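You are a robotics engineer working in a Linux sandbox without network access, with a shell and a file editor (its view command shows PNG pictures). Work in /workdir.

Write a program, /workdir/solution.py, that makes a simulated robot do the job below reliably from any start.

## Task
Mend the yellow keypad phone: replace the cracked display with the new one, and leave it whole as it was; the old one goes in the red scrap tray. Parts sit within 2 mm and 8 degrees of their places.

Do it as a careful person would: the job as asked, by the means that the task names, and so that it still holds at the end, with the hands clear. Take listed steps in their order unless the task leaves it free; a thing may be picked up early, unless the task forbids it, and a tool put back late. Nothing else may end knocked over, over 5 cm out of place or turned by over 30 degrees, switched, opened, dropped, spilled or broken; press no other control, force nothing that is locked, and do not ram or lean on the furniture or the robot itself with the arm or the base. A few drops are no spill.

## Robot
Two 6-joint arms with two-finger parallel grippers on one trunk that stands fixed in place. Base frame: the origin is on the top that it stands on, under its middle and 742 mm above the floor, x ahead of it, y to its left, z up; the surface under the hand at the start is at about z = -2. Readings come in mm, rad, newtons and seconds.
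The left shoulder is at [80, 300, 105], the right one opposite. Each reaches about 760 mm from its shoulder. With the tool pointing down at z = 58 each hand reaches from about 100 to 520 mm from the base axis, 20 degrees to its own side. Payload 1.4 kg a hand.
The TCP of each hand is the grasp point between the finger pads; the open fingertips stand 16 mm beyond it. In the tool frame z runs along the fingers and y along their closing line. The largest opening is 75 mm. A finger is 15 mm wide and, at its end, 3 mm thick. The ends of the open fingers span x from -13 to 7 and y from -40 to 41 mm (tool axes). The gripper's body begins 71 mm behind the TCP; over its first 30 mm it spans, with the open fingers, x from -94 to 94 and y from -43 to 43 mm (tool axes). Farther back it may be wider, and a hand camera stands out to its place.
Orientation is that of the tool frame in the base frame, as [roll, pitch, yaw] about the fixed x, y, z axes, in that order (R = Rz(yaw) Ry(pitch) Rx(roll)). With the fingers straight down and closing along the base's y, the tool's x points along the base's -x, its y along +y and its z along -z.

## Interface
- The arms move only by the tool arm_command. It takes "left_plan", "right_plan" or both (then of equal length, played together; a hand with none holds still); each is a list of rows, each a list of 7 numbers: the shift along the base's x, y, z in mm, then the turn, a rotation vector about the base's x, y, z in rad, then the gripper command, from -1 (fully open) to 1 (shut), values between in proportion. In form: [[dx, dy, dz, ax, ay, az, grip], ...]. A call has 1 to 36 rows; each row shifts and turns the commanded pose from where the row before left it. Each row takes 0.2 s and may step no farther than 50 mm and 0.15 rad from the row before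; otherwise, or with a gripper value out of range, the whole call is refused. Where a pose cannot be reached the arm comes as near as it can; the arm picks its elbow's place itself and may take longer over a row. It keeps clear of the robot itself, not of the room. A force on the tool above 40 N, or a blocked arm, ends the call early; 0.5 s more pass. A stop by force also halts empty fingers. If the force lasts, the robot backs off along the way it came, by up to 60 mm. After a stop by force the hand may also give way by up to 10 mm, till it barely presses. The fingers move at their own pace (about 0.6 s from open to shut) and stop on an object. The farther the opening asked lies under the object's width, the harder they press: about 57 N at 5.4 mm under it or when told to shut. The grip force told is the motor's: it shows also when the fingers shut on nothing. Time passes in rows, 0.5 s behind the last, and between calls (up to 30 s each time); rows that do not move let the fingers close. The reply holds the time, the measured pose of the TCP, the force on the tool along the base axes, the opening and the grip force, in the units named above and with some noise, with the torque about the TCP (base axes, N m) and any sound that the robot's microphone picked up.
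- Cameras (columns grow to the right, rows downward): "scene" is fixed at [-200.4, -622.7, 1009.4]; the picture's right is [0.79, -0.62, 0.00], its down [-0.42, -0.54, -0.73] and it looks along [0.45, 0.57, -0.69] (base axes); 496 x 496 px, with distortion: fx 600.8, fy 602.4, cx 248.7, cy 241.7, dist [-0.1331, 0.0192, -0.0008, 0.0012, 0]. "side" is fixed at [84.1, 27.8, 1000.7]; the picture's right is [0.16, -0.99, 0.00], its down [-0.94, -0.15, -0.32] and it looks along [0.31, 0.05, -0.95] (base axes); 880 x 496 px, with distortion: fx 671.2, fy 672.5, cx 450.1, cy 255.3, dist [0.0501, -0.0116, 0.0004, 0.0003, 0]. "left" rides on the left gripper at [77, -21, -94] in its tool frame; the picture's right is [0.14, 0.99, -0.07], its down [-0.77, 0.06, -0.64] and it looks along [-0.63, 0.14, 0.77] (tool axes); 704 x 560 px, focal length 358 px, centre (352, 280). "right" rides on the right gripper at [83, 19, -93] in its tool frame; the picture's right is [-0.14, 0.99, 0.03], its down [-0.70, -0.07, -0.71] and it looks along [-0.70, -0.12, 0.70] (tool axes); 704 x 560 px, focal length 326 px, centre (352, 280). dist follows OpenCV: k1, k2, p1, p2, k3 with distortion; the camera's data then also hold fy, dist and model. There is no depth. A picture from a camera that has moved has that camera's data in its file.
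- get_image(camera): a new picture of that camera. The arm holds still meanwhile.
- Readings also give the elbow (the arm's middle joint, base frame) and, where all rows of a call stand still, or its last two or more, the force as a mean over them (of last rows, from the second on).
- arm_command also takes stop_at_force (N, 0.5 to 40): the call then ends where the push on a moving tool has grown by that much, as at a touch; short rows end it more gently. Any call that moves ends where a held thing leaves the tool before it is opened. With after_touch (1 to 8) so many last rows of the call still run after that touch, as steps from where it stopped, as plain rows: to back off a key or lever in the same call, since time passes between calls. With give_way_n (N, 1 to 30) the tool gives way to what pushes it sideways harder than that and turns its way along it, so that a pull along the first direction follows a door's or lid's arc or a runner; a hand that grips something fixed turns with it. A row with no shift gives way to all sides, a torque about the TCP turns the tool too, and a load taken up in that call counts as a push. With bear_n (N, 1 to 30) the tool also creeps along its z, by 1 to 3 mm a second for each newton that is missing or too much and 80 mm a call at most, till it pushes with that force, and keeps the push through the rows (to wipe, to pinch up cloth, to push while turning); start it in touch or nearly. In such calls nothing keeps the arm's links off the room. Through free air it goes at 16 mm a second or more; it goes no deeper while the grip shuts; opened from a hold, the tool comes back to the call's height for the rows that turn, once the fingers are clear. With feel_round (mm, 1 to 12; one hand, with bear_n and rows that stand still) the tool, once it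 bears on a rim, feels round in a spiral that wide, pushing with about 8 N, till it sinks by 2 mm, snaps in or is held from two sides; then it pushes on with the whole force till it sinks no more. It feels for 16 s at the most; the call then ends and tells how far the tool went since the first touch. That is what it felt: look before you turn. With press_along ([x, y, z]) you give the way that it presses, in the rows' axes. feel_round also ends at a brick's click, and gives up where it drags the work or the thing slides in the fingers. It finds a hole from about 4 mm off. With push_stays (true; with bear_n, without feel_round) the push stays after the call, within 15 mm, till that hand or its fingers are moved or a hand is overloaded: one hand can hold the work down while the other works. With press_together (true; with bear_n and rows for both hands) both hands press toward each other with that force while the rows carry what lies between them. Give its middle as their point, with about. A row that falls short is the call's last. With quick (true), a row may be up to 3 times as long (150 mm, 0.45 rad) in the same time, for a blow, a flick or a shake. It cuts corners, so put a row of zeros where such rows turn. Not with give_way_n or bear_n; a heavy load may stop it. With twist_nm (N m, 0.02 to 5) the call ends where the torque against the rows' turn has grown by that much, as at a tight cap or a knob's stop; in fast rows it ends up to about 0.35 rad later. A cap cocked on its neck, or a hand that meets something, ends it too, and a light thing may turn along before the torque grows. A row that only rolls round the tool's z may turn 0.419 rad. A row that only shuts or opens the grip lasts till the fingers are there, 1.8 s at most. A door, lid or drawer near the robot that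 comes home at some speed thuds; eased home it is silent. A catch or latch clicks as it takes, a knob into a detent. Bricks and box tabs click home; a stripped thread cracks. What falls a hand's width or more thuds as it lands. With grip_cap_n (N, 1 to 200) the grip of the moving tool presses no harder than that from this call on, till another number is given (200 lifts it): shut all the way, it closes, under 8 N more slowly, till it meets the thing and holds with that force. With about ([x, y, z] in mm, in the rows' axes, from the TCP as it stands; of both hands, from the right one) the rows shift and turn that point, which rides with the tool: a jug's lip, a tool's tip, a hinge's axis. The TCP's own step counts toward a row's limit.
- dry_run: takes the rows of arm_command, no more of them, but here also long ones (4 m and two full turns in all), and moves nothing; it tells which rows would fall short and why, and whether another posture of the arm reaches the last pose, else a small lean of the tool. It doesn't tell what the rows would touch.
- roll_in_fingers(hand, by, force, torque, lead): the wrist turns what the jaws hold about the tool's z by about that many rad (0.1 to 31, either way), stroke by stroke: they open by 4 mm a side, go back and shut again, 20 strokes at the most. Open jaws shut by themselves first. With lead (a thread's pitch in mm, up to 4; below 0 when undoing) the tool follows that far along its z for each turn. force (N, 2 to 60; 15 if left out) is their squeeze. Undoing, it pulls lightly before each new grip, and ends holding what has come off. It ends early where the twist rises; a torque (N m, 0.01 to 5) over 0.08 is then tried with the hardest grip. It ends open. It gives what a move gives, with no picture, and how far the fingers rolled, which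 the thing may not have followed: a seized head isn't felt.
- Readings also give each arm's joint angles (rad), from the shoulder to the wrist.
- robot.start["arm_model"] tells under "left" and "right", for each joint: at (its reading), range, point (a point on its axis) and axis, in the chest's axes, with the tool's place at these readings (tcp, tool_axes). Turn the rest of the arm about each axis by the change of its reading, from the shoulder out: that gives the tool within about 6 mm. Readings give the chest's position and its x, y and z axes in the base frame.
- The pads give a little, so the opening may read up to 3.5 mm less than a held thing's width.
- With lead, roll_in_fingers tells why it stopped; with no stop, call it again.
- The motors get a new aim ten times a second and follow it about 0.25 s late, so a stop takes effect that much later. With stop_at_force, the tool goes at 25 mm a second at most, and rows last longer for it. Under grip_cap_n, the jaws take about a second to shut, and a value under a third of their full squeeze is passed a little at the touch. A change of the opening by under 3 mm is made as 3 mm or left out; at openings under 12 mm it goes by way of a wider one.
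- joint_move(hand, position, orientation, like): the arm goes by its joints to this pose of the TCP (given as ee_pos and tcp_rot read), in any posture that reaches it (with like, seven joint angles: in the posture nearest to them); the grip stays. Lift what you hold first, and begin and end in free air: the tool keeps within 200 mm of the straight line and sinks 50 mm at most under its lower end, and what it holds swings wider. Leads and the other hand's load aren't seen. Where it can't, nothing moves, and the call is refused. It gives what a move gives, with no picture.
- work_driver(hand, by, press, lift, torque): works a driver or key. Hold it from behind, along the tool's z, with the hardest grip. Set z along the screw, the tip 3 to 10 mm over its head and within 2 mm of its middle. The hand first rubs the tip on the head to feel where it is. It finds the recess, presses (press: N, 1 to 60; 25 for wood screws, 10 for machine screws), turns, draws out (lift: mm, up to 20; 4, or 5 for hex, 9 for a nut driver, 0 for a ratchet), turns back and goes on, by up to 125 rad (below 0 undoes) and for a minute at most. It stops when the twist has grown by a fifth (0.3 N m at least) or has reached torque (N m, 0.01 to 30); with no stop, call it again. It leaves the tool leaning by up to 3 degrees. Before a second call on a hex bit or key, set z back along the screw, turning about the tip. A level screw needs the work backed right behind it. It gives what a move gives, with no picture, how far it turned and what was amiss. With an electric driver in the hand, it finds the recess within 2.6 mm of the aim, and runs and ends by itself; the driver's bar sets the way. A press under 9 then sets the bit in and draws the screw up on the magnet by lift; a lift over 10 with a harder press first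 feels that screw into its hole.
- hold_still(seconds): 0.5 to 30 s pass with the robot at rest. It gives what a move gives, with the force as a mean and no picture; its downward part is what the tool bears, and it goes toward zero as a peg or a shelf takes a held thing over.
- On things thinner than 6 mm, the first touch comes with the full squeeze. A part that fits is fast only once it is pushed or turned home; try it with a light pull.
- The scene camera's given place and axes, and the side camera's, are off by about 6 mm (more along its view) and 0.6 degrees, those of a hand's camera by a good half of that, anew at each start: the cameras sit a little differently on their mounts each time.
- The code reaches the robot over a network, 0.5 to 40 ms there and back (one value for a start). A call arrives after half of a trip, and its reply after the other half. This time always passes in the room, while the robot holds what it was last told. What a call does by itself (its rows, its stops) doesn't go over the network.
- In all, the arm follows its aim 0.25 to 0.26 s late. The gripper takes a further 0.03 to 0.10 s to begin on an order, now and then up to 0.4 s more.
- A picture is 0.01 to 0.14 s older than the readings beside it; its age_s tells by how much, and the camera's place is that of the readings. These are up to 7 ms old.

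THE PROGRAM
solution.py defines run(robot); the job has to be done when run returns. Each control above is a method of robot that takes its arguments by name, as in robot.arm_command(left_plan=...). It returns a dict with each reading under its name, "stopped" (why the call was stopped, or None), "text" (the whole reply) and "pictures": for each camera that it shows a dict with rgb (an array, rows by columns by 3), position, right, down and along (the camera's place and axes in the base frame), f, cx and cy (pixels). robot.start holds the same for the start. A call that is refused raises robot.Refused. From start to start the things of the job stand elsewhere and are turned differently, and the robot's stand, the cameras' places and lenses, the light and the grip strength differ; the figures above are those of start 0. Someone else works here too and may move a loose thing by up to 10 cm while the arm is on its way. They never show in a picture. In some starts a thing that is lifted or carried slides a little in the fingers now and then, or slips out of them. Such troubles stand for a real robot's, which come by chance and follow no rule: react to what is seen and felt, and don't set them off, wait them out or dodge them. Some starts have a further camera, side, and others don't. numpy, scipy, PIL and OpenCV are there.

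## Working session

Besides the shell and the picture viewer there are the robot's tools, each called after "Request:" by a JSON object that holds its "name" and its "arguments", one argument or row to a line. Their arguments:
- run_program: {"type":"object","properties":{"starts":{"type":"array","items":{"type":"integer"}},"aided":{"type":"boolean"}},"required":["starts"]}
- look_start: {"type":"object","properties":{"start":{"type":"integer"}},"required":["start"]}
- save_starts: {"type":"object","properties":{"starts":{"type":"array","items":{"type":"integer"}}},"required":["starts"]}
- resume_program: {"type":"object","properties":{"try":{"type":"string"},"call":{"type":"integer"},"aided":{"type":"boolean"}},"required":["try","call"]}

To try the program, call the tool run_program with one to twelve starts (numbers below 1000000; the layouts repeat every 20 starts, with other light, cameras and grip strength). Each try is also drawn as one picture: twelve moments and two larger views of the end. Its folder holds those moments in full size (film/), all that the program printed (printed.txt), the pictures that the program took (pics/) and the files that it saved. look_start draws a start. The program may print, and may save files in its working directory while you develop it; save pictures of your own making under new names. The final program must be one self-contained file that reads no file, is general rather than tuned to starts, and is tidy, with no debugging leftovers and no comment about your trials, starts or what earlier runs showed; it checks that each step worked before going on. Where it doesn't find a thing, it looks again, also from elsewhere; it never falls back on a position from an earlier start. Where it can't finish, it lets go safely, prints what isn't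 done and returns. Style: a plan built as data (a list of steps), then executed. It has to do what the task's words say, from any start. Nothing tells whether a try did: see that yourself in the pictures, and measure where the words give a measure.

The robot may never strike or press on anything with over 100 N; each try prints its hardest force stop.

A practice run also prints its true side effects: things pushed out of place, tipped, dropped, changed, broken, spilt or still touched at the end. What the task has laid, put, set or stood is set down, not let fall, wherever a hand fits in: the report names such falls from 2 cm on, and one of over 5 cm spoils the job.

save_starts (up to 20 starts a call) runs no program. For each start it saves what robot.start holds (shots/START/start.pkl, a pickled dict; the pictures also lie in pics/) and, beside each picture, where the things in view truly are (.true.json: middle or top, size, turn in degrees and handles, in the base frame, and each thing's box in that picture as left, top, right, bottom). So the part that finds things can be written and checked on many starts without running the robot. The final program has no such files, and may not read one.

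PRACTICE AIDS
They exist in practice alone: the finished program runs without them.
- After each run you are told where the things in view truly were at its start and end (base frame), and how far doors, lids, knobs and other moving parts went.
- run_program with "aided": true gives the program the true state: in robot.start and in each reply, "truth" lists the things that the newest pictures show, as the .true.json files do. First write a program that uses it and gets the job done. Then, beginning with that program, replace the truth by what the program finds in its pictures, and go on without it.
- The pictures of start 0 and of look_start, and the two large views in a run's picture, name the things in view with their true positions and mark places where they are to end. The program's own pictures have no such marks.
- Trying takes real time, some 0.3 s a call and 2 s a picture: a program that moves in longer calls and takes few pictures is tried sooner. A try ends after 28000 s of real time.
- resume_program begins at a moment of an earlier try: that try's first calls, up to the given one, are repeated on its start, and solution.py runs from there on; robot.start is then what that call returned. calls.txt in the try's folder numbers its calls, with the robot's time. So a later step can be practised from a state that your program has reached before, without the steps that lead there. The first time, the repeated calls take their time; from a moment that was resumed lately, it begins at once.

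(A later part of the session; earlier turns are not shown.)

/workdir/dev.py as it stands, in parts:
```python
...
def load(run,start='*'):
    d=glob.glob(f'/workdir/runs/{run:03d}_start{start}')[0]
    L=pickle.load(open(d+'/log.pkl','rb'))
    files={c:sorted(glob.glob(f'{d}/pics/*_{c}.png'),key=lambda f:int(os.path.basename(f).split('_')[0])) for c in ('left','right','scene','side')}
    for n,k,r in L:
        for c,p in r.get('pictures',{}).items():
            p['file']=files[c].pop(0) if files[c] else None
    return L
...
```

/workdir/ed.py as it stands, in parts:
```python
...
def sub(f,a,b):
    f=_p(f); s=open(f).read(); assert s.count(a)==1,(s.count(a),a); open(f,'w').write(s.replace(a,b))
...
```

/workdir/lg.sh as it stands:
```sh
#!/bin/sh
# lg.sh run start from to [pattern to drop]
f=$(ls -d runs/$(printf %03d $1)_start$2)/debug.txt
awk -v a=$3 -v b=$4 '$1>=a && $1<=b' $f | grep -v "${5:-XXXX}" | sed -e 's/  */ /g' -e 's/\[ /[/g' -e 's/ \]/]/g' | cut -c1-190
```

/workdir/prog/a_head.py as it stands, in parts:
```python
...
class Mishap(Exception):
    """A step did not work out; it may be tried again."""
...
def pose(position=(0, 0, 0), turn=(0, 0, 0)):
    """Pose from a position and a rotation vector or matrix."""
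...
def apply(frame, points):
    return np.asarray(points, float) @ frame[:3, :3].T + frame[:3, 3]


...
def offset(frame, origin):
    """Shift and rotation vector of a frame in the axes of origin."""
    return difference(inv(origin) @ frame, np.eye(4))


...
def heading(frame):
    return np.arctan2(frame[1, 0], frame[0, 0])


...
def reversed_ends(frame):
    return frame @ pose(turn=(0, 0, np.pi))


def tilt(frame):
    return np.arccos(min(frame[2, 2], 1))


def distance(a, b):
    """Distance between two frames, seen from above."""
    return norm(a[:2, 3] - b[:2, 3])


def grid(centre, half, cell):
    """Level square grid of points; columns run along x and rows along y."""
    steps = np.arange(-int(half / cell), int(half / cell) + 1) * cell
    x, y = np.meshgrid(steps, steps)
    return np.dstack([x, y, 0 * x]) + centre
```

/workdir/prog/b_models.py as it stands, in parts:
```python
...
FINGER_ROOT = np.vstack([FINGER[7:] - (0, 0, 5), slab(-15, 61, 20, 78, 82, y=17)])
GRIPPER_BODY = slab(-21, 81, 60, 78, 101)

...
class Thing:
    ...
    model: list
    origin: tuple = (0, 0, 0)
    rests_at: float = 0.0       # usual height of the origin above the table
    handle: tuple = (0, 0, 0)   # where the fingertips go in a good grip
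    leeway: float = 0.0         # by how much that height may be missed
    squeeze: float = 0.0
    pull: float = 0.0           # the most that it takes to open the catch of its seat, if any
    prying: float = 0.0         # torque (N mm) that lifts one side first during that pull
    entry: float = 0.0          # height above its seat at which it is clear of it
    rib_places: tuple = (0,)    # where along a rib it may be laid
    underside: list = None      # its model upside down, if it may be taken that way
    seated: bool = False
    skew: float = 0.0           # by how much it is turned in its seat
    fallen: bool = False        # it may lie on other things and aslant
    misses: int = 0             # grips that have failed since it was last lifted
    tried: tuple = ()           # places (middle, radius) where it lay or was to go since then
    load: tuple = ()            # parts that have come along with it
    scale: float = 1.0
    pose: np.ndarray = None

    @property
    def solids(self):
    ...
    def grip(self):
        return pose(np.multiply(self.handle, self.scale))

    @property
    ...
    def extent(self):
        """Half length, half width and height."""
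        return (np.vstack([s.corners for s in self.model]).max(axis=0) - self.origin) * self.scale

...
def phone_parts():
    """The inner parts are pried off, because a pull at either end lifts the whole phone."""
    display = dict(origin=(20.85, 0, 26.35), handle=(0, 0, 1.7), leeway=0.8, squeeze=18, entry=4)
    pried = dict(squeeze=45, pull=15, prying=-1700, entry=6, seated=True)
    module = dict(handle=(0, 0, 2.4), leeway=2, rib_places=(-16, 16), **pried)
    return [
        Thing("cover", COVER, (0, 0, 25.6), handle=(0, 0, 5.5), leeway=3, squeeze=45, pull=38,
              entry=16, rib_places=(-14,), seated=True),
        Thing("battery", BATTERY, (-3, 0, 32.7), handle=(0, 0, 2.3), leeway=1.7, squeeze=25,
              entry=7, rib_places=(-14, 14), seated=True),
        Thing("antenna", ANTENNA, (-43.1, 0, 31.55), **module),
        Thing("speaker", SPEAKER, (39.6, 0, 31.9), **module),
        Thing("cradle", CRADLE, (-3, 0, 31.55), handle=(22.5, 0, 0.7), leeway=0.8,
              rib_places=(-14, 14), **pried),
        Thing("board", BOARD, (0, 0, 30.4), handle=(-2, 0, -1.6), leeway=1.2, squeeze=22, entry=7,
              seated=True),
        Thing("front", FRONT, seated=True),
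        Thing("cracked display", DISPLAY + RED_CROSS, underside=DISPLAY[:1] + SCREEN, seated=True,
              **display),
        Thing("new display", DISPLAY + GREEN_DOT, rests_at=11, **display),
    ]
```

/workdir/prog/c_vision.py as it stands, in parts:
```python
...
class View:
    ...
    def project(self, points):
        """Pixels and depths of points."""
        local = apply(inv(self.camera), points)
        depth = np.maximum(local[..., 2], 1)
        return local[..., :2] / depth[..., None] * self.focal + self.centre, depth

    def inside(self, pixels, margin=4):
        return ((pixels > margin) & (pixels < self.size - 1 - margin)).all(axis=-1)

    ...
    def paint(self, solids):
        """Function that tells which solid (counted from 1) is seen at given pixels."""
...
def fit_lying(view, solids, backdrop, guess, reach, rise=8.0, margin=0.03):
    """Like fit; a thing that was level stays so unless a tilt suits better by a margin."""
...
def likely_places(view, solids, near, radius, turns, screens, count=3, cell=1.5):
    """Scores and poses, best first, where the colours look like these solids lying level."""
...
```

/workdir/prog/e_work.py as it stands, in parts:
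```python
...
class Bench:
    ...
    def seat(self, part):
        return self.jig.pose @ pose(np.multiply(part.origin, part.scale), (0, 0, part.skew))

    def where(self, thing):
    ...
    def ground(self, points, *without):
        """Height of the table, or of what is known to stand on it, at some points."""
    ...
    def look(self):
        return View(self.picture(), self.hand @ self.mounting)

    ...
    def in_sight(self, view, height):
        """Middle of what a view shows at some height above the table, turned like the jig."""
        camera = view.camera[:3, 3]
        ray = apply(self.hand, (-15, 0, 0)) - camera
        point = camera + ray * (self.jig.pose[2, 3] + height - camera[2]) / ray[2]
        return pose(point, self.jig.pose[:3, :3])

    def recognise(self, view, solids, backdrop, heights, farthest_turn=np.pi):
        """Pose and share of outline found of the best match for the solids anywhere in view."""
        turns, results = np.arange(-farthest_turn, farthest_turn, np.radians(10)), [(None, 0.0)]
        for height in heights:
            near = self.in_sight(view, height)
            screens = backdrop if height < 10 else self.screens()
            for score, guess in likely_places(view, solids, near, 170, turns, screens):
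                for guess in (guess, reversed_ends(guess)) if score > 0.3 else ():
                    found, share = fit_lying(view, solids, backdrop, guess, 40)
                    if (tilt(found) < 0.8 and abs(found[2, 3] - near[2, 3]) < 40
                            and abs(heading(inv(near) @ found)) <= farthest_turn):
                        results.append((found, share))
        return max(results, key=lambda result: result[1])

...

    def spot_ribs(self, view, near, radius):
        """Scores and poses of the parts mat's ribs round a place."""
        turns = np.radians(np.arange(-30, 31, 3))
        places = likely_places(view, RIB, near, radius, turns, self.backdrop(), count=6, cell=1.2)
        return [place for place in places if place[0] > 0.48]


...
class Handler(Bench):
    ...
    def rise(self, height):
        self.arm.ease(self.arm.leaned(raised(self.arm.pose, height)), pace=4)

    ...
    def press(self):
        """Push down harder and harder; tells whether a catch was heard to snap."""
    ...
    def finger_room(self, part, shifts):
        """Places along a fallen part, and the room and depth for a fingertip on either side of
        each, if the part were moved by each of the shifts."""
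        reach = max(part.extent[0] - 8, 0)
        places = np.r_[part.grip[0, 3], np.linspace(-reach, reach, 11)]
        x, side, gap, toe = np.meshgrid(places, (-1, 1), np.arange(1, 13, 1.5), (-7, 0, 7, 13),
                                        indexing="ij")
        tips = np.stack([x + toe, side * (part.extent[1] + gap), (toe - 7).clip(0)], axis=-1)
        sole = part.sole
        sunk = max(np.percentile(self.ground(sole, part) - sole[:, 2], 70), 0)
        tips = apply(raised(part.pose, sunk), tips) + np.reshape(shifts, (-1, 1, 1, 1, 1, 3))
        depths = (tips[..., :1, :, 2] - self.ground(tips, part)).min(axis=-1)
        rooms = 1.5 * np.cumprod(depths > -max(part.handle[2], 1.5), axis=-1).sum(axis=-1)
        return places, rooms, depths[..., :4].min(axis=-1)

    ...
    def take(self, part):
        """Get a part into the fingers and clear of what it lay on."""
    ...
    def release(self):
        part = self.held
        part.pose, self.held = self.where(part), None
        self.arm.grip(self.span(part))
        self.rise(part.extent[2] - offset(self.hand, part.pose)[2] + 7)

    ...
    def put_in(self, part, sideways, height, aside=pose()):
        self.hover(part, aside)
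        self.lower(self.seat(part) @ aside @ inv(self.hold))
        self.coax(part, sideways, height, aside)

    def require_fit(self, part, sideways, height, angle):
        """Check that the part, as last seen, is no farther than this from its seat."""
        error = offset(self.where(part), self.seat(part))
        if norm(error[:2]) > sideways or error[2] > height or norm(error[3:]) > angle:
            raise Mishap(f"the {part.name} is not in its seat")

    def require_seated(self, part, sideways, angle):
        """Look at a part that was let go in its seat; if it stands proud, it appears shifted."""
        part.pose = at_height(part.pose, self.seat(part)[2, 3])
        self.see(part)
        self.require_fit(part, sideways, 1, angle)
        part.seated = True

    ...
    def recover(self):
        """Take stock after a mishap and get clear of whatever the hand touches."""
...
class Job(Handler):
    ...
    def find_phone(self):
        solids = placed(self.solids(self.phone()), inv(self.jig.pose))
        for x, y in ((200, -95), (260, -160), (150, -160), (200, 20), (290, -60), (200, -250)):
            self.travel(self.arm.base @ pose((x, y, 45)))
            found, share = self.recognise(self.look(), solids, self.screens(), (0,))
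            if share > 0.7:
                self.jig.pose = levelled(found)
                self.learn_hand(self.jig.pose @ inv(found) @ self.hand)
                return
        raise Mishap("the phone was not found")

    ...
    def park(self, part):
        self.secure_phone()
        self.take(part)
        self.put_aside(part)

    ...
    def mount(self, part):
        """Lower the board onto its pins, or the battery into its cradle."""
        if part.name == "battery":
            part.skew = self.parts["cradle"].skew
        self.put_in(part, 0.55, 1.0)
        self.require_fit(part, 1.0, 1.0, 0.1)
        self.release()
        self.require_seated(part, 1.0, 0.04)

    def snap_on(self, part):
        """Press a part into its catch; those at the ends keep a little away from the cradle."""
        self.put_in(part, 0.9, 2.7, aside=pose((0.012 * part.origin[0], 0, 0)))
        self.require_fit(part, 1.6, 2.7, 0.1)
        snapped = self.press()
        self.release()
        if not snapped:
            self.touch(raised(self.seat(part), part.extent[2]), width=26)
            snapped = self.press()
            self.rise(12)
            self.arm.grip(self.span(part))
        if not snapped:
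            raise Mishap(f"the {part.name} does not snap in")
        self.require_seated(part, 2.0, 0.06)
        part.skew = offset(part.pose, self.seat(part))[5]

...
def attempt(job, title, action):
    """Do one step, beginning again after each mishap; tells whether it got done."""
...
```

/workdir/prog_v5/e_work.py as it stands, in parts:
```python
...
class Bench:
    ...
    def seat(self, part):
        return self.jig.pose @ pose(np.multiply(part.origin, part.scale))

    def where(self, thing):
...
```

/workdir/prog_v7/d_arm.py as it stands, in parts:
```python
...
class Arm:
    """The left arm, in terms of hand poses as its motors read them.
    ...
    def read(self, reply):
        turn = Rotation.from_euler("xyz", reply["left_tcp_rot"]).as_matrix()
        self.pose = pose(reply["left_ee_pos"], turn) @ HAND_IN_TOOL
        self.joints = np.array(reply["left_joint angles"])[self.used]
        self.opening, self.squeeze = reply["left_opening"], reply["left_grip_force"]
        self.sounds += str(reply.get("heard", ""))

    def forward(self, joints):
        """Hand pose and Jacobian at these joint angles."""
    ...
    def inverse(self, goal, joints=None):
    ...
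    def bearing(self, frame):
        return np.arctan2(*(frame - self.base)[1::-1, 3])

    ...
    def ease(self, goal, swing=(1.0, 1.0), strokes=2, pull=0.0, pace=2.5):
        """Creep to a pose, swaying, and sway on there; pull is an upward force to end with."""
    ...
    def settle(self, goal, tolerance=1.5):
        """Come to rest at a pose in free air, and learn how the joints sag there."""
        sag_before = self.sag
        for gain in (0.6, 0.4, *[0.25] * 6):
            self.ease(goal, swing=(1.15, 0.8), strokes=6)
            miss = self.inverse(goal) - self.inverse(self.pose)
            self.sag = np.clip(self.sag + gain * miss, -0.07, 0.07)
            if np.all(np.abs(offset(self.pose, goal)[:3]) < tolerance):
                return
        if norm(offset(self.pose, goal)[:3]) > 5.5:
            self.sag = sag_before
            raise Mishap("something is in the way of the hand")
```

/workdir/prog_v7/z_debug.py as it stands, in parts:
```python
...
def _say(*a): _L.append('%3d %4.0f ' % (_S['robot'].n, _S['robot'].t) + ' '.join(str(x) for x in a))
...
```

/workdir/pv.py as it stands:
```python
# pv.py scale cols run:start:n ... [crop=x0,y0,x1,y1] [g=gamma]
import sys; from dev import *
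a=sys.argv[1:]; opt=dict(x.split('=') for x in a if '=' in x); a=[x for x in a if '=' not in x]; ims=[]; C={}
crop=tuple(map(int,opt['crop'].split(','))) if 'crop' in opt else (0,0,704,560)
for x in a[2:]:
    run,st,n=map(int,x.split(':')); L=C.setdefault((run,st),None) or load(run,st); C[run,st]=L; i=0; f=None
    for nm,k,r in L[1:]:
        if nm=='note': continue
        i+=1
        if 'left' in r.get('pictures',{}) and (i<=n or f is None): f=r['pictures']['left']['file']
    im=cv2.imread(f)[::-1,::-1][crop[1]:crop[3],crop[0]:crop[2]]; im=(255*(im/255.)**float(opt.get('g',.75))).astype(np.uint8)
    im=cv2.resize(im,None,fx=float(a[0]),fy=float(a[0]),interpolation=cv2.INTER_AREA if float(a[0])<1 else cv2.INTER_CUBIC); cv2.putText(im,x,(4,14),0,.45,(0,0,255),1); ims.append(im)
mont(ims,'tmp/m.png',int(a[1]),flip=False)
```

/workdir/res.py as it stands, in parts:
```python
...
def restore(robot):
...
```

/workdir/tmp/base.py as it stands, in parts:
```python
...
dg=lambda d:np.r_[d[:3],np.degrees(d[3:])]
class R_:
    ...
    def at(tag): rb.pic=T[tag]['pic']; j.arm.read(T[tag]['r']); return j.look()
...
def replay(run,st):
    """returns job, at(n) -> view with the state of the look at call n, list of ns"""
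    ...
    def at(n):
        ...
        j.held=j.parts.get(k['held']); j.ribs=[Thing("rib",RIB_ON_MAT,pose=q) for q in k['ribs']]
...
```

View /workdir/tmp/m.png

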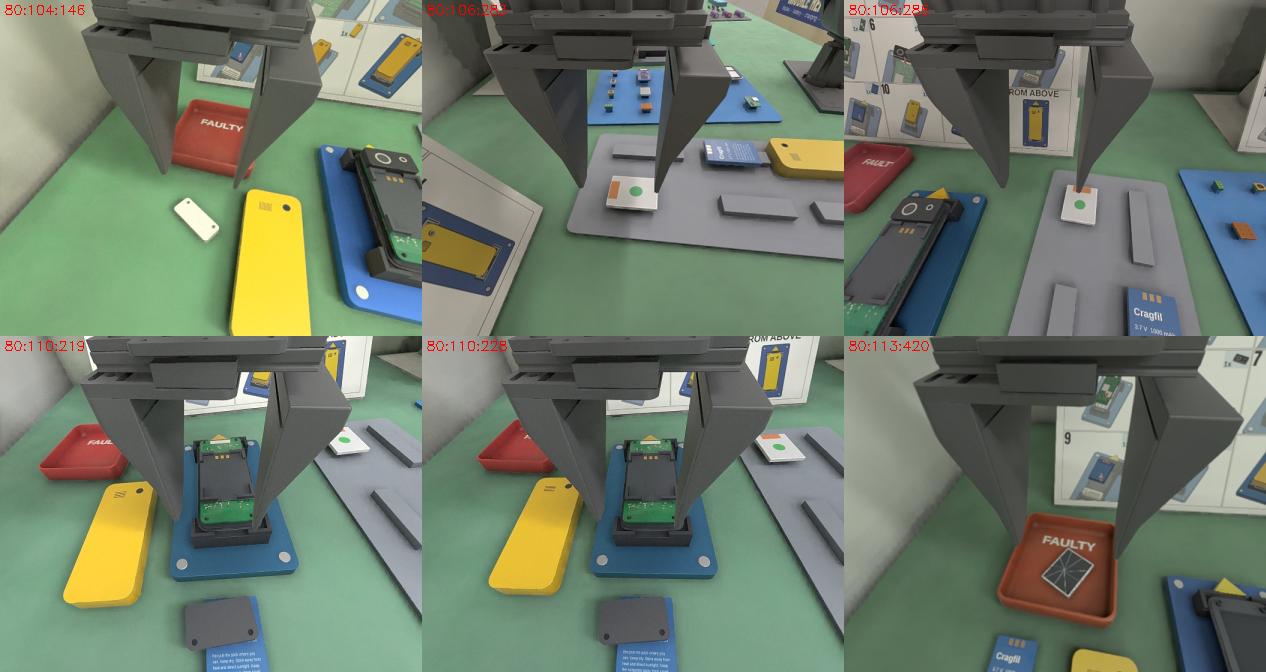

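```bash
cd /workdir && ./lg.sh 80 103 0 9999 "settle" | grep -B9 "MISHAP.*force" | cut -c1-150; echo; ./lg.sh 80 108 0 9999 "settle\|LOST\|spot cradle 0.0\|grip\|travel" | grep -A12 "DROP cradle" | cut -c1-150;  ./lg.sh 80 108 0 9999 "settle" | grep -B4 "MISHAP.*force" | cut -c1-150
```

```text
370 817 approach cradle
371 818 travel [365. 137. 49.] 20 [-4.14 -5.57 -26.98 0.32 1.08 -1.72]
372 821 travel [388. 134. 49.] 1 [-23.02 -0.85 -21.3 1.94 6.29 -2.39]
373 821 !! MISHAP the jig was not recognised [0.51, 0.51]
373 821 drag from [4. 53. 8. -22. -1. 3.] 12.0 by [8. 0.] P 12.0
373 821 grip_for [18.19 0. -1.6] False
374 824 travel [365. 133. 49.] 6 [-1.56 -1.5 -20.79 0.79 1.79 -1.51]
375 826 travel [408. 134. 49.] 21 [-19.38 -4.99 -25.38 0.42 5.14 -0.96]
376 828 HEARD None stopped in row 4 (left hand): the force on the tool passed its limit at 40 N (the readings are from after the stop); the commanded 
376 828 !! MISHAP the arm stopped (stopped in row 4 (left hand): the force on the tool passed its limit at 40 N (the readings are from after the stop)
--
401 884 travel [435. 142. 22.] 1 [-0.99 2.24 -0.5 0.54 0.7 0.02]
410 913 see hand [48.26 62.81 19.36 0.05 -0.23 4.26] bias [-1.39 -0.99 0.9 -0.93 0.64 -2.1]
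419 942 see hand [48.31 61.87 18.55 -0.42 -0.83 4.32] bias [-1.39 -0.99 0.9 -0.93 0.64 -2.1]
428 970 see hand [48.47 61.63 17.96 0.05 -0.22 4.26] bias [-1.39 -0.99 0.9 -0.93 0.64 -2.1]
437 998 see hand [48.36 62.32 17.57 -0.3 -0.08 4.32] bias [-1.39 -0.99 0.9 -0.93 0.64 -2.1]
446 1027 see hand [48.36 62.45 17.56 -0.56 -0.5 4.38] bias [-1.39 -0.99 0.9 -0.93 0.64 -2.1]
455 1055 see hand [48.16 62.45 17.47 -0.13 -0.12 4.26] bias [-1.39 -0.99 0.9 -0.93 0.64 -2.1]
457 1066 lowered [0.15 0.62 14.88 0.1 -0.22 0.19]
458 1072 HEARD None stopped in row 31 (left hand): the force on the tool passed its limit at 41 N (the readings are from after the stop); the commande
458 1072 !! MISHAP the arm stopped (stopped in row 31 (left hand): the force on the tool passed its limit at 41 N (the readings are from after the sto

283 512 DROP cradle [-1. -61. 39.]
283 512 !! MISHAP DROP 
283 512 recover
286 518 == park cradle
286 518 grasp cradle
287 518 approach cradle
289 520 search cradle
295 578 spot cradle 0.79 0.97 [151.9 52.94 15.21 24.22 25.88 79.64]
297 592 search cradle
301 635 search cradle
305 678 !! MISHAP the cradle does not stay in sight [0.09, 0.11, 0.23, 0.11, 0.11, 0.07, 0.17, 0.08, 0.1, 0.08, 0.11, 0.06, 0.08, 0.06, 0.05, 0.07, 0.
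305 678 recover
308 709 == park cradle
344 966 grasp cradle
345 966 grip 43.8 44.0
345 966 approach cradle
346 973 HEARD None stopped in row 32 (left hand): the force on the tool passed its limit at 47 N (the readings are from after the stop); the commanded
346 973 !! MISHAP the arm stopped (stopped in row 32 (left hand): the force on the tool passed its limit at 47 N (the readings are from after the stop
--
350 980 recover
352 982 grip 67.2 65.6
352 982 recover
354 985 HEARD None stopped in row 1 (left hand): the force on the tool passed its limit at 52 N (the readings are from after the stop); the commanded 
354 985 !! MISHAP the arm stopped (stopped in row 1 (left hand): the force on the tool passed its limit at 52 N (the readings are from after the stop)
```

```bash
cd /workdir && ./lg.sh 80 103 322 371 | cut -c1-150; python pv.py 0.6 3 80:103:347 80:103:373 80:103:410
```

```text
322 672 travel [388. 143. 52.] 1 [-0.73 -0.75 2.58 0.11 -0.23 -0.37]
323 672 drag from [-5. 55. 18. -19. 7. -0.] 12.0 by [-8. 0.] P 12.0
323 672 grip_for [-22.74 0. -1.6] False
324 676 travel [359. 142. 52.] 20 [-2.69 0.67 -0.14 -0.01 0.52 0.1]
325 677 travel [359. 142. 39.] 20 [-2.48 0.43 -0.1 -0.15 0.13 0.11]
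326 682 settle [-0.9 0.34 -0.42 -0.18 -0.04 -0.06] sag [-2.36 -2.47 -5.44 0.19 -2.04 -8.06]
327 682 see [0.79, 0.46, 0.79, 0.5, 0.62, 0.47, 0.79, 0.5, 0.76] hand-part [-25.62 -3.55 21.91 0.67 4.88 0.81]
329 692 settle [0.57 0.39 1.78 0.04 0.02 0.16] sag [0.01 5.17 -7.85 -1.59 -1.54 -6.71]
330 692 see [0.87, 0.53, 0.81, 0.8, 0.77] hand-part [-24.81 0.58 19.71 -1.04 3.12 -0.7]
338 723 settle [-0.01 -0.44 5.06 -0.6 -0.16 0.17] sag [1.24 30.47 11.29 -36.47 4.36 -12.83]
339 723 see [0.88, 0.48, 0.9] hand-part [-23.72 -0.13 18.55 -0.65 0.02 -1.21]
347 753 settle [-0.18 0.98 5.1 -0.23 -0.07 0.27] sag [9.21 59.73 26.01 -70. 2.74 -17.93]
348 753 see [0.87, 0.49, 0.89] hand-part [-22.54 -0.41 17.25 0.02 -0.7 0.24]
356 781 settle [-0.51 0.76 4.41 -0.12 -0.46 0.] sag [14.07 70. 36.14 -70. -0. -17.97]
357 781 see [0.86, 0.47, 0.9] hand-part [-23.18 -0.44 17.9 -0.09 -0.31 -0.5]
365 810 settle [-0.12 0.59 5.02 -0.05 -0.23 0.09] sag [18.42 70. 44.86 -70. -2.71 -14.18]
366 810 see [0.86, 0.45, 0.9] hand-part [-22.88 -0.67 17.32 0.3 -0.54 -0.16]
366 810 !! MISHAP the hand does not come to rest over the cradle 
366 810 recover
368 813 grip 55.8 55.6
369 816 == park cradle
369 816 grasp cradle
370 817 grip 47.6 47.6
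370 817 approach cradle
371 818 travel [365. 137. 49.] 20 [-4.14 -5.57 -26.98 0.32 1.08 -1.72]
```

View /workdir/tmp/m.png

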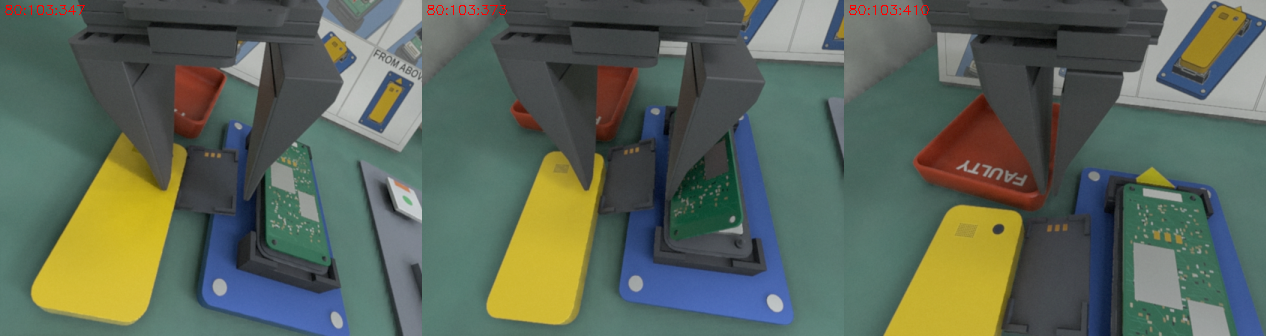

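```bash
cd /workdir && cat > tmp/t.py <<'EOF'
exec(open('tmp/base.py').read())
import re
A=[];C=[]
for f in sorted(glob.glob('runs/07[678]_start*/debug.txt'))+sorted(glob.glob('runs/080_start*/debug.txt')):
    r,st=int(f[5:8]),int(f.split('start')[1].split('/')[0]); L=[x for x in load(r,st) if x[0]!='note']; rb=R_(); rb.start=L[0][2]; a=Arm(rb)
    prev=np.zeros(6); n0=0
    for l in open(f):
        w=l.split()
        if not w or not w[0].isdigit(): continue
        n=int(w[0])
        if 'MISHAP the arm stopped' in l: prev=prev.clip(-.01,.01)
        if ' settle ' in l:
            num=lambda s:np.array([float(x) for x in re.findall(r'-?\d+\.?\d*(?:e[-+]?\d+)?',s)])
            m=num(l.split('settle')[1].split('sag')[0]); s=num(l.split('sag')[1])/1000
            a.read(L[n][2]); J=a.forward(a.joints)[1][:3]
            A.append((r,st,n,n-n0,norm(m[:3]),norm(J@(s-prev)),norm(J@s),(J@s)[2],abs(s).max()*1000)); prev=s
        n0=n
A=np.array(A); N=A[A[:,0]<80]
print(len(N),'rounds',np.bincount(N[:,3].astype(int)))
for name,c in (('miss',4),('change',5),('total',6),('z',7),('joint',8)): print(name,np.percentile(N[:,c],[0,.1,1,50,99,99.9,100]))
print(A[A[:,3]>=8][:, [0,1,2,4,5,6,7,8]].round(1)[:70])
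EOF
timeout 500 python - < tmp/t.py
```

```text
1616 rounds [   0 1109  257  109   55   28   17   11   30]
miss [0.07 0.11 0.2  0.95 3.   3.8  3.85]
change [0.04 0.07 0.12 0.7  2.92 5.31 5.67]
total [0.29 0.32 0.72 2.71 6.5  7.66 7.98]
z [-2.2  -1.9  -1.07  1.69  4.86  5.92  6.41]
joint [ 1.94  2.08  2.65  7.5  28.28 43.16 44.69]
[[  76.   101.   389.     3.4    2.     3.8    2.5    8.3]
 [  76.   103.   174.     2.7    2.2    3.9    2.6   11.9]
 [  76.   103.   243.     1.8    1.3    1.2    0.8    7.1]
 [  76.   103.   279.     3.4    1.7    3.7    3.     6.5]
 [  76.   103.   430.     1.     1.6    4.4    2.7   11.3]
 [  76.   103.   453.     1.3    1.9    5.3    2.8   23.6]
 [  76.   103.   495.     2.     2.4    5.9    3.5   27.6]
 [  76.   103.   553.     2.2    3.7    5.9    4.3   40.3]
 [  76.   103.   669.     1.     1.4    7.7    4.9   44. ]
 [  76.    92.   213.     1.     1.3    3.2    3.2   12. ]
 [  76.    96.   209.     1.6    1.4    3.8    2.     9.7]
 [  76.    96.   218.     0.9    1.2    4.3    1.9   11.1]
 [  76.    96.   317.     1.7    0.7    6.2    4.    27.7]
 [  76.    96.   326.     1.7    1.     5.4    3.8   16.6]
 [  76.    96.   335.     0.4    0.9    5.5    3.5   16.5]
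 [  76.    99.   210.     0.9    1.4    4.     1.2   16. ]
 [  77.   105.   348.     3.     1.9    6.3    4.9   28.2]
 [  77.   105.   371.     1.8    5.7    3.1    2.2    5.7]
 [  77.   105.   397.     2.1    1.5    4.7    3.1   17.4]
 [  77.   110.   325.     1.5    1.6    5.     3.3   23.9]
 [  77.   110.   334.     1.3    1.6    5.7    2.4   29.6]
 [  78.   107.   367.     1.6    1.     3.6    2.8   10.1]
 [  78.   112.   254.     1.2    1.     2.1    1.2    2.7]
 [  78.   112.   404.     0.4    1.1    1.6    0.8    3.9]
 [  78.   116.   205.     0.6    0.4    2.1    1.9    6.2]
 [  78.   116.   302.     2.9    1.     3.1    2.8    6.8]
 [  78.   119.   373.     1.2    0.6    2.8    0.6    6.6]
 [  78.   119.   413.     3.8    1.1    1.8    1.1    8.4]
 [  78.   121.   211.     0.3    1.3    4.2    2.3   13. ]
 [  78.   121.   306.     1.3    1.3    5.1    3.3   18.8]
 [  80.   102.   674.     1.9    5.2    5.7   -1.8   17.1]
 [  80.   102.   683.     1.7    4.5   10.2   -3.1   29.8]
 [  80.   102.   692.     1.6    4.6   14.6   -4.8   42.1]
 [  80.   102.   701.     1.8    4.8   19.4   -6.2   55. ]
 [  80.   102.   710.     2.1    5.5   24.8   -7.7   70. ]
 [  80.   102.   729.     3.1   24.1    0.6    0.     5.2]
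 [  80.   103.   291.     0.8    0.8    3.5    1.6   12.6]
 [  80.   103.   338.     5.1   13.4   13.6  -13.3   36.5]
 [  80.   103.   347.     5.2   13.4   26.7  -26.4   70. ]
 [  80.   103.   356.     4.5    7.3   32.   -31.7   70. ]
 [  80.   103.   365.     5.1    4.1   34.3  -33.4   70. ]
 [  80.   103.   409.     4.9   13.1   11.8  -11.3   35.3]
 [  80.   103.   418.     4.2   11.1   22.5  -22.4   48.8]
 [  80.   103.   427.     3.7    9.7   31.9  -31.9   66.6]
 [  80.   103.   436.     3.1    6.7   38.5  -38.5   70. ]
 [  80.   103.   445.     3.1    1.2   39.1  -39.    70. ]
 [  80.   103.   454.     3.     2.3   40.5  -40.3   70. ]
 [  80.   103.   681.     1.6    1.3    4.2    2.8    9.8]
 [  80.   103.   722.     2.     1.     4.2    2.5   10.2]
 [  80.   103.   898.     2.5    7.     5.    -4.4   23.1]
 [  80.   103.   907.     2.4    6.4   11.2  -10.6   37.7]
 [  80.   103.   927.     2.1   14.6    4.3    3.6    9.8]
 [  80.   103.  1088.     0.9    1.4    4.     3.6   10.5]
 [  80.   103.  1125.     1.8    1.8    4.2    3.8    9.1]
 [  80.   103.  1134.     4.3    1.4    5.3    4.9   15.6]
 [  80.   103.  1146.     1.3    2.2    5.8    4.6   29.9]
 [  80.   103.  1155.     2.9    1.1    4.8    4.    20.2]
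 [  80.   103.  1164.     2.7    1.9    6.     4.1   30.2]
 [  80.   105.   441.     2.5    1.1    3.9    3.1    7.8]
 [  80.   105.   450.     2.7    2.8    6.4    5.2   16.8]
 [  80.   105.   459.     0.9    0.5    6.     5.1    9.2]
 [  80.   105.   495.     1.3    1.     5.9    3.9   10.7]
 [  80.   110.   402.     2.     5.4   10.7   -7.5   39. ]
 [  80.   110.   413.     2.2    5.2   16.5  -11.5   55.2]
 [  80.   110.   432.     2.4   19.6    1.8    0.3    8.9]
 [  80.   111.   208.     0.5    1.7    3.9    3.3   10.2]
 [  80.   111.   714.     3.4    1.4    3.5    2.9    8.5]
 [  80.   111.   723.     1.7    1.2    4.4    3.6   14.4]
 [  80.   111.   885.     1.6    3.2    5.     4.9   11.5]]
```

```bash
cd /workdir && ./lg.sh 80 113 398 424 "settle\|travel\|grip " | cut -c1-150; python pv.py 0.6 3 80:113:400 80:113:403 80:113:412
```

```text
399 825 see [0.88, 0.99] hand-part [5.75 -0.08 1.14 0.2 0.35 0.13]
399 825 lift cracked display
401 828 see [1.0] hold [6.21 0.05 0.48 0.35 -0.04 -0.04]
401 828 approach scrap tray
404 833 spot scrap tray 0.76 0 [78.69 132.21 4. 0. 0. 0.]
404 833 set_down
409 851 lowered [1.47 -0.55 -1.05 0.05 -0.14 0.01]
409 851 release
412 855 LOST cracked display [0.11, 0.17, 0.18, 0.12, 0.14, 0.18, 0.16, 0.13, 0.11, 0.17, 0.18, 0.12]
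412 855 !! MISHAP the cracked display is not where it was [0.11, 0.17, 0.18, 0.12, 0.14, 0.18, 0.16, 0.13, 0.11, 0.17, 0.18, 0.12]
412 855 recover
415 861 == scrap cracked display
415 861 approach cracked display
417 863 LOST cracked display [0.19, 0.25, 0.21, 0.19, 0.21, 0.24, 0.23, 0.19, 0.19, 0.25, 0.21, 0.19]
417 863 spot cracked display 0.0 0.61 
417 863 search cracked display
419 868 spot cracked display 0.72 0.72 [18.85 38.18 14.68 4.94 -38.65 -174.89]
419 868 recover
422 877 == scrap cracked display
422 877 approach cracked display
422 877 recover
```

View /workdir/tmp/m.png

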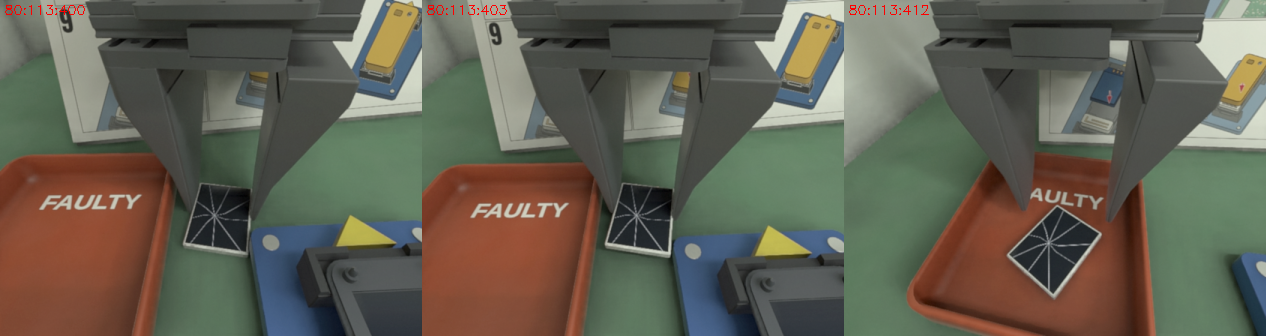

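```bash
cd /workdir && cat > tmp/t.py <<'EOF'
from ed import *
f='prog/e_work.py'
s=open(f).read()
a=s.index('    def recognise(self, view'); b=s.index('    def spot_ribs(')
new='''    def matches(self, view, solids, backdrop, heights, farthest_turn):
        """Poses in which the solids may lie anywhere in view, and the shares of outline found."""
        turns = np.arange(-farthest_turn, farthest_turn, np.radians(10))
        for height in heights:
            near = self.in_sight(view, height)
            screens = backdrop if height < 10 else self.screens()
            for score, guess in likely_places(view, solids, near, 170, turns, screens):
                for guess in (guess, reversed_ends(guess)) if score > 0.3 else ():
                    found, share = fit_lying(view, solids, backdrop, guess, 40)
                    if tilt(found) < 0.8 and abs(found[2, 3] - near[2, 3]) < 40:
                        yield found, share

    def best_match(self, view, part, matches):
        """The best of the poses that a part can have got into and that show three corners."""
        hidden, best = view.paint(self.screens()), (None, 0.0)
        for found, share in matches:
            pixels = view.project(apply(found, part.solids[0].corners))[0]
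            if (share > best[1] and np.mean(view.inside(pixels) & (hidden(pixels) == 0)) > 0.6
                    and tilt(found) < (0.9 if part.fallen else 0.3)
                    and np.cos(heading(found) - self.arm.bearing(found)) > -0.4
                    and (part.pose is None or distance(found, part.pose) < 160)):
                best = found, share
        return best

    def recognise(self, view, part):
        heights = (2, 14, 30) if part.fallen else (6,)
        found, share = self.best_match(
            view, part, self.matches(view, part.solids, self.backdrop(part), heights, 2))
        if share < 0.8 and part.fallen and part.underside:
            turned_over = replace(part, model=part.underside, underside=None)
            other, its_share = self.best_match(view, part, self.matches(
                view, turned_over.solids, self.backdrop(part), heights, 2))
            # The window under a display's seat looks like a display's face.
            if its_share > max(share, 0.8) and distance(other, self.seat(part)) > 20:
                part.model, part.underside = part.underside, part.model
                return other, its_share
        return found, share

    def spot(self, view, thing):
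        """Search a whole picture for the tray or a loose part; gives a score if it is found."""
        if thing is self.tray:
            turns = np.radians(np.arange(-45, 45, 9))
            places = likely_places(view, thing.solids, self.in_sight(view, thing.rests_at), 170,
                                   turns, self.backdrop(thing), count=1, cell=4)
            score, found = places[0] if places else (0.0, None)
        else:
            found, score = self.recognise(view, thing)
        if score < (0.55 if thing is self.tray else 0.68):
            return 0.0
        thing.pose = found
        return score

    def rummage(self, view, part):
        """Try a fallen part in all poses round its last one; tells whether one of them fits."""
        points = grid(part.pose[:3, 3], 30, 30).reshape(-1, 3)
        points[:, 2] = self.ground(points, part)
        solids, backdrop = part.solids, self.backdrop(part)
        found, share = self.best_match(view, part, [
            fit_lying(view, solids, backdrop, pose(point, (0, 0, heading(part.pose) + turn)), 40)
            for point in points for turn in np.linspace(-0.9, 0.9, 13)])
        if share > 0.6:
            part.pose = found
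        return share > 0.6

'''
open(f,'w').write(s[:a]+new+s[b:])
sub(f,'''            found, share = self.recognise(self.look(), solids, self.screens(), (0,))
''','''            matches = self.matches(self.look(), solids, self.screens(), (0,), np.pi)
            found, share = max(matches, key=lambda match: match[1], default=(None, 0.0))
''')
sub(f,'''        x, side, gap, toe = np.meshgrid(places, (-1, 1), np.arange(1, 13, 1.5), (-7, 0, 7, 13),
                                        indexing="ij")
        tips = np.stack([x + toe, side * (part.extent[1] + gap), (toe - 7).clip(0)], axis=-1)
''','''        x, side, gap = np.meshgrid(places, (-1, 1), np.arange(1, 13, 1.5), indexing="ij")
        tips = np.stack([x, part.extent[1] + gap, 0 * x], axis=-1)[..., None, :] + FINGER_END
        tips[..., 1] *= side[..., None]
''')
sub(f,'''        return self.jig.pose @ pose(np.multiply(part.origin, part.scale), (0, 0, part.skew))
''','''        return self.jig.pose @ pose(np.multiply(part.origin, part.scale))
''')
sub(f,'''        if part.name == "battery":
            part.skew = self.parts["cradle"].skew
''','')
sub(f,'''        if not snapped:
            raise Mishap(f"the {part.name} does not snap in")
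        self.require_seated(part, 2.0, 0.06)
        part.skew = offset(part.pose, self.seat(part))[5]
''','''        if not snapped or "pop" in self.arm.sounds.split("snap")[-1]:
            raise Mishap(f"the {part.name} does not stay snapped in")
        self.require_seated(part, 1.5, 0.8 / part.extent[0])
''')
f='prog/b_models.py'
sub(f,'''    skew: float = 0.0           # by how much it is turned in its seat
''','')
sub(f,'''GRIPPER_BODY = ''','''FINGER_END = np.array([(-7, 0, 0), (0, 0, 0), (7, 0, 0), (13, 0, 6), (0, 4, 22)])   # needs room
GRIPPER_BODY = ''')
f='prog/d_arm.py'
s=open(f).read()
a=s.index('        sag_before = self.sag')
open(f,'w').write(s[:a]+'''        for gain in (0.6, 0.4, *[0.25] * 6):
            self.ease(goal, swing=(1.15, 0.8), strokes=6)
            miss = self.inverse(goal) - self.inverse(self.pose)
            self.sag = np.clip(self.sag + gain * miss, -0.06, 0.06)
            if norm(self.forward(self.joints)[1][:3] @ self.sag) > GREATEST_SAG:
                self.sag = np.zeros(6)
                raise Mishap("something is in the way of the hand")
            if np.all(np.abs(offset(self.pose, goal)[:3]) < tolerance):
                return


''')
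sub(f,'''SWAY = ''','''GREATEST_SAG = 11.0                     # of the hand in free air
SWAY = ''')
EOF
python - < tmp/t.py; cat > exp/e18.py <<'EOF'
def run(robot):
    j, step = restore(robot); p = j.parts['cradle']; out = []
    for x in (17, 15, 19, 17, 22.5, 15):
        p.handle = (x, 0, 0.7)
        try:
            j.put_in(p, 0.9, 2.7); j.require_fit(p, 1.6, 2.7, 0.1); n = robot.n
            ok = j.press(); out.append((x, round(inv(j.hold)[0, 3], 1), ok, robot.n - n - 1))
            if ok:
                j.release(); j.require_seated(p, 2, .1); p.handle = (22.5, 0, 0.7)
            else: j.rise(10)
            attempt(j, 'park', lambda: j.park(p))
        except Mishap as m: out.append((x, str(m))); j.recover()
    print(out)
EOF
python res.py 78 118 342 e18
```

```text
('snap_on', 'cradle') None 342
```

Request:
{"name": "resume_program", "arguments": {
  "try": "078_start118",
  "call": 342
}}

```text
start 118: the program ran to its end; ended at 1421 s after 442 calls; force stops 0; side effects: none; picture: runs/081_start118/film.png
truly, at the start (base frame, mm): new display middle [350.0, -35.0, 8.0], turned -97.0 degrees; keypad phone front middle [298.0, 117.0, 25.0], turned -90.0 degrees; yellow phone cover middle [298.0, 117.0, 29.0], turned -90.0 degrees; red scrap tray top [400.0, 267.0, -1.0], turned -71.0 degrees; phone earpiece middle [416.0, -299.0, 8.0], turned -90.0 degrees; red scrap tray middle [400.0, 267.0, 6.0], turned -71.0 degrees; front camera middle [416.0, -255.0, 8.0], turned -90.0 degrees; rear camera middle [415.0, -343.0, 9.0], turned -90.0 degrees; large shield middle [357.0, -259.0, 8.0], turned -90.0 degrees; small main board middle [357.0, -326.0, 8.0], turned -90.0 degrees; headphone jack middle [416.0, -213.0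, 8.0], turned -90.0 degrees; small shield middle [357.0, -211.0, 8.0], turned -90.0 degrees; sim reader middle [293.0, -257.0, 8.0], turned -90.0 degrees; blue parts mat middle [303.0, -278.0, 1.0], turned -90.0 degrees; memory card reader middle [293.0, -213.0, 8.0], turned -90.0 degrees; vibration motor middle [239.0, -257.0, 8.0], turned -90.0 degrees
truly, at the end (base frame, mm): new display middle [319.0, 117.0, 24.0], turned -90.0 degrees; long circuit board middle [298.0, 117.0, 27.0], turned -90.0 degrees; blue phone battery middle [169.0, 106.0, -2.0], turned -90.0 degrees; keypad phone front middle [298.0, 117.0, 25.0], turned -90.0 degrees; speaker module middle [189.0, 165.0, -2.0], turned -90.0 degrees; antenna module middle [296.0, 295.0, -2.0], turned -90.0 degrees; battery cradle middle [237.0, 284.0, -3.0], turned -90.0 degrees; yellow phone cover middle [279.0, 215.0, 2.0], turned -90.0 degrees; cracked display middle [402.0, 267.0, 1.0], turned -72.0 degrees; red scrap tray top [400.0, 267.0, -1.0], turned -71.0 degrees; phone earpiece middle [416.0, -299.0, 8.0], turned -90.0 degrees; front camera middle [416.0, -255.0, 8.0], turned -90.0 degrees; rear camera middle [415.0, -343.0, 9.0], turned -90.0 degrees; large shield middle [357.0, -259.0, 8.0], turned -90.0 degrees; small main board middle [357.0, -326.0, 8.0], turned -90.0 degrees; headphone jack middle [416.0, -213.0, 8.0], turned -90.0 degrees
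[(17, np.float64(18.0), True, 4), (15, np.float64(16.1), True, 4), (19, np.float64(19.4), True, 4), (17, np.float64(18.5), True, 4), (22.5, np.float64(23.3), False, 7), (15, np.float64(15.6), True, 3)]
```

```bash
cd /workdir && ./lg.sh 81 118 0 999 | grep "unsnap\|MISHAP" | cut -c1-100; cat > tmp/t.py <<'EOF'
import glob
out=[]
for f in sorted(glob.glob('runs/07[678]_start*/debug.txt'))+sorted(glob.glob('runs/080_start*/debug.txt')):
    ls=open(f).read().split('\n'); r=[]
    for i,l in enumerate(ls):
        if 'lift cradle' in l and len(r)<3:
            for m in ls[i+1:i+5]:
                if 'unsnap' in m: r.append(m.split()[4]); break
                if 'MISHAP' in m: r.append('X%d'%(int(m.split()[0])-int(l.split()[0]))); break
            if r and r[-1][0]!='X': break
    out.append(f[6:8]+':'+f.split('start')[1].split('/')[0]+'='+','.join(r))
print(' '.join(out))
EOF
python - < tmp/t.py
```

```text
 60 745 unsnap cradle 18 [0.4, 1.5, -4.1] [0.04, -0.09, 0.15] pop
138 881 unsnap cradle 14 [-0.1, 0.4, -7.3] [0.12, -0.17, 0.06] pop
217 1017 unsnap cradle 19 [-0.9, 2.6, -4.3] [0.16, -0.01, 0.06] pop
291 1148 unsnap cradle 14 [0.8, 1.9, -3.4] [0.03, 0.01, 0.13] pop
421 1380 unsnap cradle 18 [-0.1, 1.6, -1.8] [-0.06, -0.11, 0.15] pop
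76:100=X18,8 76:101=X18,9 76:103=2 76:91=13 76:92=11 76:93=6 76:94=14 76:95=8 76:96=12 76:97= 76:98=12 76:99=12 77:102=6 77:104=6 77:105=16 77:106=16 77:107=X18,7 77:108=16 77:109=20 77:110=15 77:111=14 77:97=13 78:107=17 78:112=15 78:113= 78:114=20 78:115=17 78:116=15 78:117=14 78:118=16 78:119=17 78:120=8 78:121=13 78:122=10 80:100=X13,6 80:101=14 80:102=11 80:103=12 80:104= 80:105=14 80:106= 80:108=22 80:109=15 80:110= 80:111=14 80:113=11
```

```bash
cd /workdir && cat > exp/e18.py <<'EOF'
def run(robot):
    j, step = restore(robot); p = j.parts['cradle']; out = []
    for x in (17.5, 22.5, 17.5, 22.5, 17.5, 22.5, 17.5, 17.5):
        p.handle = (x, 0, 0.7); p.misses = 0; _say('X', x)
        attempt(j, 'take %s' % x, lambda: j.take(p))
        attempt(j, 'snap %s' % x, lambda: j.snap_on(p))
EOF
grep -m1 "== park cradle" runs/076_start101/debug.txt runs/077_start107/debug.txt; n=$(grep -m1 "== park cradle" runs/076_start101/debug.txt | awk '{print $1}'); python res.py 76 101 $n e18
```

```text
runs/076_start101/debug.txt:253  510 == park cradle
runs/077_start107/debug.txt:186  338 == park cradle
('park', 'cradle') None 253
```

Request:
{"name": "resume_program", "arguments": {
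  "try": "076_start101",
  "call": 253
}}

```text
start 101: the program ran to its end; ended at 1303 s after 415 calls; force stops 0; side effects: none; picture: runs/082_start101/film.png
truly, at the start (base frame, mm): new display middle [338.0, -2.0, 11.0], turned -84.0 degrees; yellow phone cover middle [314.0, 113.0, 30.0], turned -95.0 degrees; red scrap tray top [433.0, 250.0, 2.0], turned -82.0 degrees; phone earpiece middle [387.0, -313.0, 11.0], turned -95.0 degrees; front camera middle [391.0, -266.0, 11.0], turned -95.0 degrees; red scrap tray middle [433.0, 250.0, 8.0], turned -82.0 degrees; rear camera middle [382.0, -359.0, 11.0], turned -95.0 degrees; headphone jack middle [395.0, -222.0, 11.0], turned -95.0 degrees; large shield middle [335.0, -265.0, 10.0], turned -95.0 degrees; small main board middle [328.0, -336.0, 10.0], turned -95.0 degrees; small shield middle [340.0, -215.0, 10.0], turned -95.0 degrees; sim reader middle [274.0, -257.0, 11.0], turned -95.0 degrees; blue parts mat middle [282.0, -280.0, 3.0], turned -95.0 degrees; small phone frame middle [216.0, -327.0, 11.0], turned -95.0 degrees; leaflet middle [547.0, -491.0, 130.0], turned -95.0 degrees; leaflet middle [603.0, 137.0, 130.0], turned -95.0 degrees
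truly, at the end (base frame, mm): new display middle [338.0, -2.0, 11.0], turned -84.0 degrees; long circuit board middle [314.0, 113.0, 28.0], turned -95.0 degrees; blue phone battery middle [193.0, 116.0, 1.0], turned -95.0 degrees; keypad phone front middle [314.0, 113.0, 26.0], turned -95.0 degrees; speaker module middle [328.0, 294.0, 1.0], turned -95.0 degrees; antenna module middle [218.0, 172.0, 1.0], turned -95.0 degrees; battery cradle middle [311.0, 114.0, 30.0], turned -95.0 degrees; yellow phone cover middle [314.0, 223.0, 5.0], turned -96.0 degrees; red scrap tray top [433.0, 250.0, 2.0], turned -82.0 degrees; phone earpiece middle [387.0, -313.0, 11.0], turned -95.0 degrees; front camera middle [391.0, -266.0, 11.0], turned -95.0 degrees; rear camera middle [382.0, -359.0, 11.0], turned -95.0 degrees; headphone jack middle [395.0, -222.0, 11.0], turned -95.0 degrees; large shield middle [335.0, -265.0, 10.0], turned -95.0 degrees; small main board middle [328.0, -336.0, 10.0], turned -95.0 degrees; small shield middle [340.0, -215.0, 10.0], turned -95.0 degrees
```

```bash
cd /workdir && ./lg.sh 82 101 0 999 | grep "unsnap\|MISHAP\| X \|HEARD snap\|touch\|free" | cut -c1-80 | awk '/ X /{printf "\n"}{$1="";$2="";printf "%s;",$0}' | sed 's/\[[^]]*\] \[[^]]*\]//g; s/HEARD snap None//g; s/misfit cradle//g; s/  */ /g'
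```

```text
 X 17.5; unsnap cradle 16 pop; [-1.0, 0.3, 16.2]; free [-0.05 -0.02 -0.01 0. 0. -0.];
 X 22.5; unsnap cradle 8 pop; [0.6, -0.8, 12.2]; free [-0.09 -0.02 -0. 0. 0. 0.16];
 X 17.5; unsnap cradle 12 pop; [-3.2, 2.8, 18.2]; free [-0.07 -0.05 -0.01 0. 0. -0.34];
 X 22.5; unsnap cradle 11 pop; [-3.6, 2.1, 13.3]; free [-0.08 -0. 0. 0. 0. 0.21];
 X 17.5; unsnap cradle 14 pop; [-3.4, 0.9, 16.9]; free [-0.05 -0. -0.01 0. 0. 0.03];
 X 22.5; unsnap cradle 14 pop; [-2.3, 1.1, 16.0]; free [-0.12 0. -0.01 0. 0. -0.03];
 X 17.5; unsnap cradle 20 pop; [-2.0, 0.8, 16.1]; free [-0.04 0.02 -0.01 0. 0. 0.24];
 X 17.5; unsnap cradle 16 pop; [-0.7, 0.6, 16.0]; free [0.02 0.03 -0.01 0. 0. 0.07];
```

```bash
cd /workdir && cat > tmp/t.py <<'EOF'
from ed import *
f='prog/b_models.py'
sub(f,'''        return pose(np.multiply(self.handle, self.scale))
''','''        return pose(np.add(self.handle, (self.seated * self.leverage, 0, 0)) * self.scale)
''')
sub(f,'''    entry: float = 0.0 ''','''    leverage: float = 0.0       # for that pull it is gripped this much nearer to its end
    entry: float = 0.0 ''')
sub(f,'''handle=(22.5, 0, 0.7), leeway=0.8,
''','''handle=(17, 0, 0.7), leeway=0.8, leverage=5.5,
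''')
EOF
python - < tmp/t.py; cat > tmp/t.py <<'EOF'
exec(open('tmp/base.py').read())
import sys,re
# regression: every successful spot of a part in recent runs
for f in sorted(glob.glob(sys.argv[1])):
    r,st=int(f[5:8]),int(f.split('start')[1].split('/')[0]); j=None; cnt=0
    for l in open(f):
        m=re.match(r'\s*(\d+)\s+\d+\s+spot ([a-z ]+) (0\.[1-9]\d*|1\.0) \S+ \[(.*)\]',l)
        if not m or 'tray' in l or int(m[1])<60: continue
        if j is None: j,at,ns=replay(r,st)
        v=at(int(m[1])); p=j.parts[m[2]]; old=np.array(m[4].split(),float); s=j.spot(v,p)
        new=dg(offset(p.pose,j.jig.pose))
        if not s or norm(new[:2]-old[:2])>8: print(r,st,m[1],m[2],m[3],old.round(),'->',round(s,2),new.round() if s else '')
        cnt+=1
    print(st,cnt,end='; ')
EOF
(timeout 570 python - "runs/080_start10[0-5]/debug.txt" < tmp/t.py > tmp/o1.txt 2>&1 &) ; timeout 570 python - "runs/080_start1[01][01689]/debug.txt" < tmp/t.py; sleep 15; cat tmp/o1.txt
```

```text
100 4; 80 101 313 cradle 0.69 [-123.  -10.   10.    1.    6.    0.] -> 0.0 
80 101 337 cradle 0.72 [-189.  -11.    4.   -0.   -0. -178.] -> 0.0 
101 5; 80 106 247 antenna 0.7 [  74. -159.   15.  -23.   28.  -88.] -> 0.0 
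106 5; 108 2; 109 2; 110 0; 80 111 640 board 0.7 [-24. -41.  23.  16.  12. -37.] -> 0.0 
111 4; 100 4; 80 101 313 cradle 0.69 [-123.  -10.   10.    1.    6.    0.] -> 0.0 
80 101 337 cradle 0.72 [-189.  -11.    4.   -0.   -0. -178.] -> 0.0 
101 5; 102 5; 103 5; 80 104 161 antenna 0.68 [-101. -161.   19.    0.    0.   81.] -> 0.0 
104 1; 105 3; 
```

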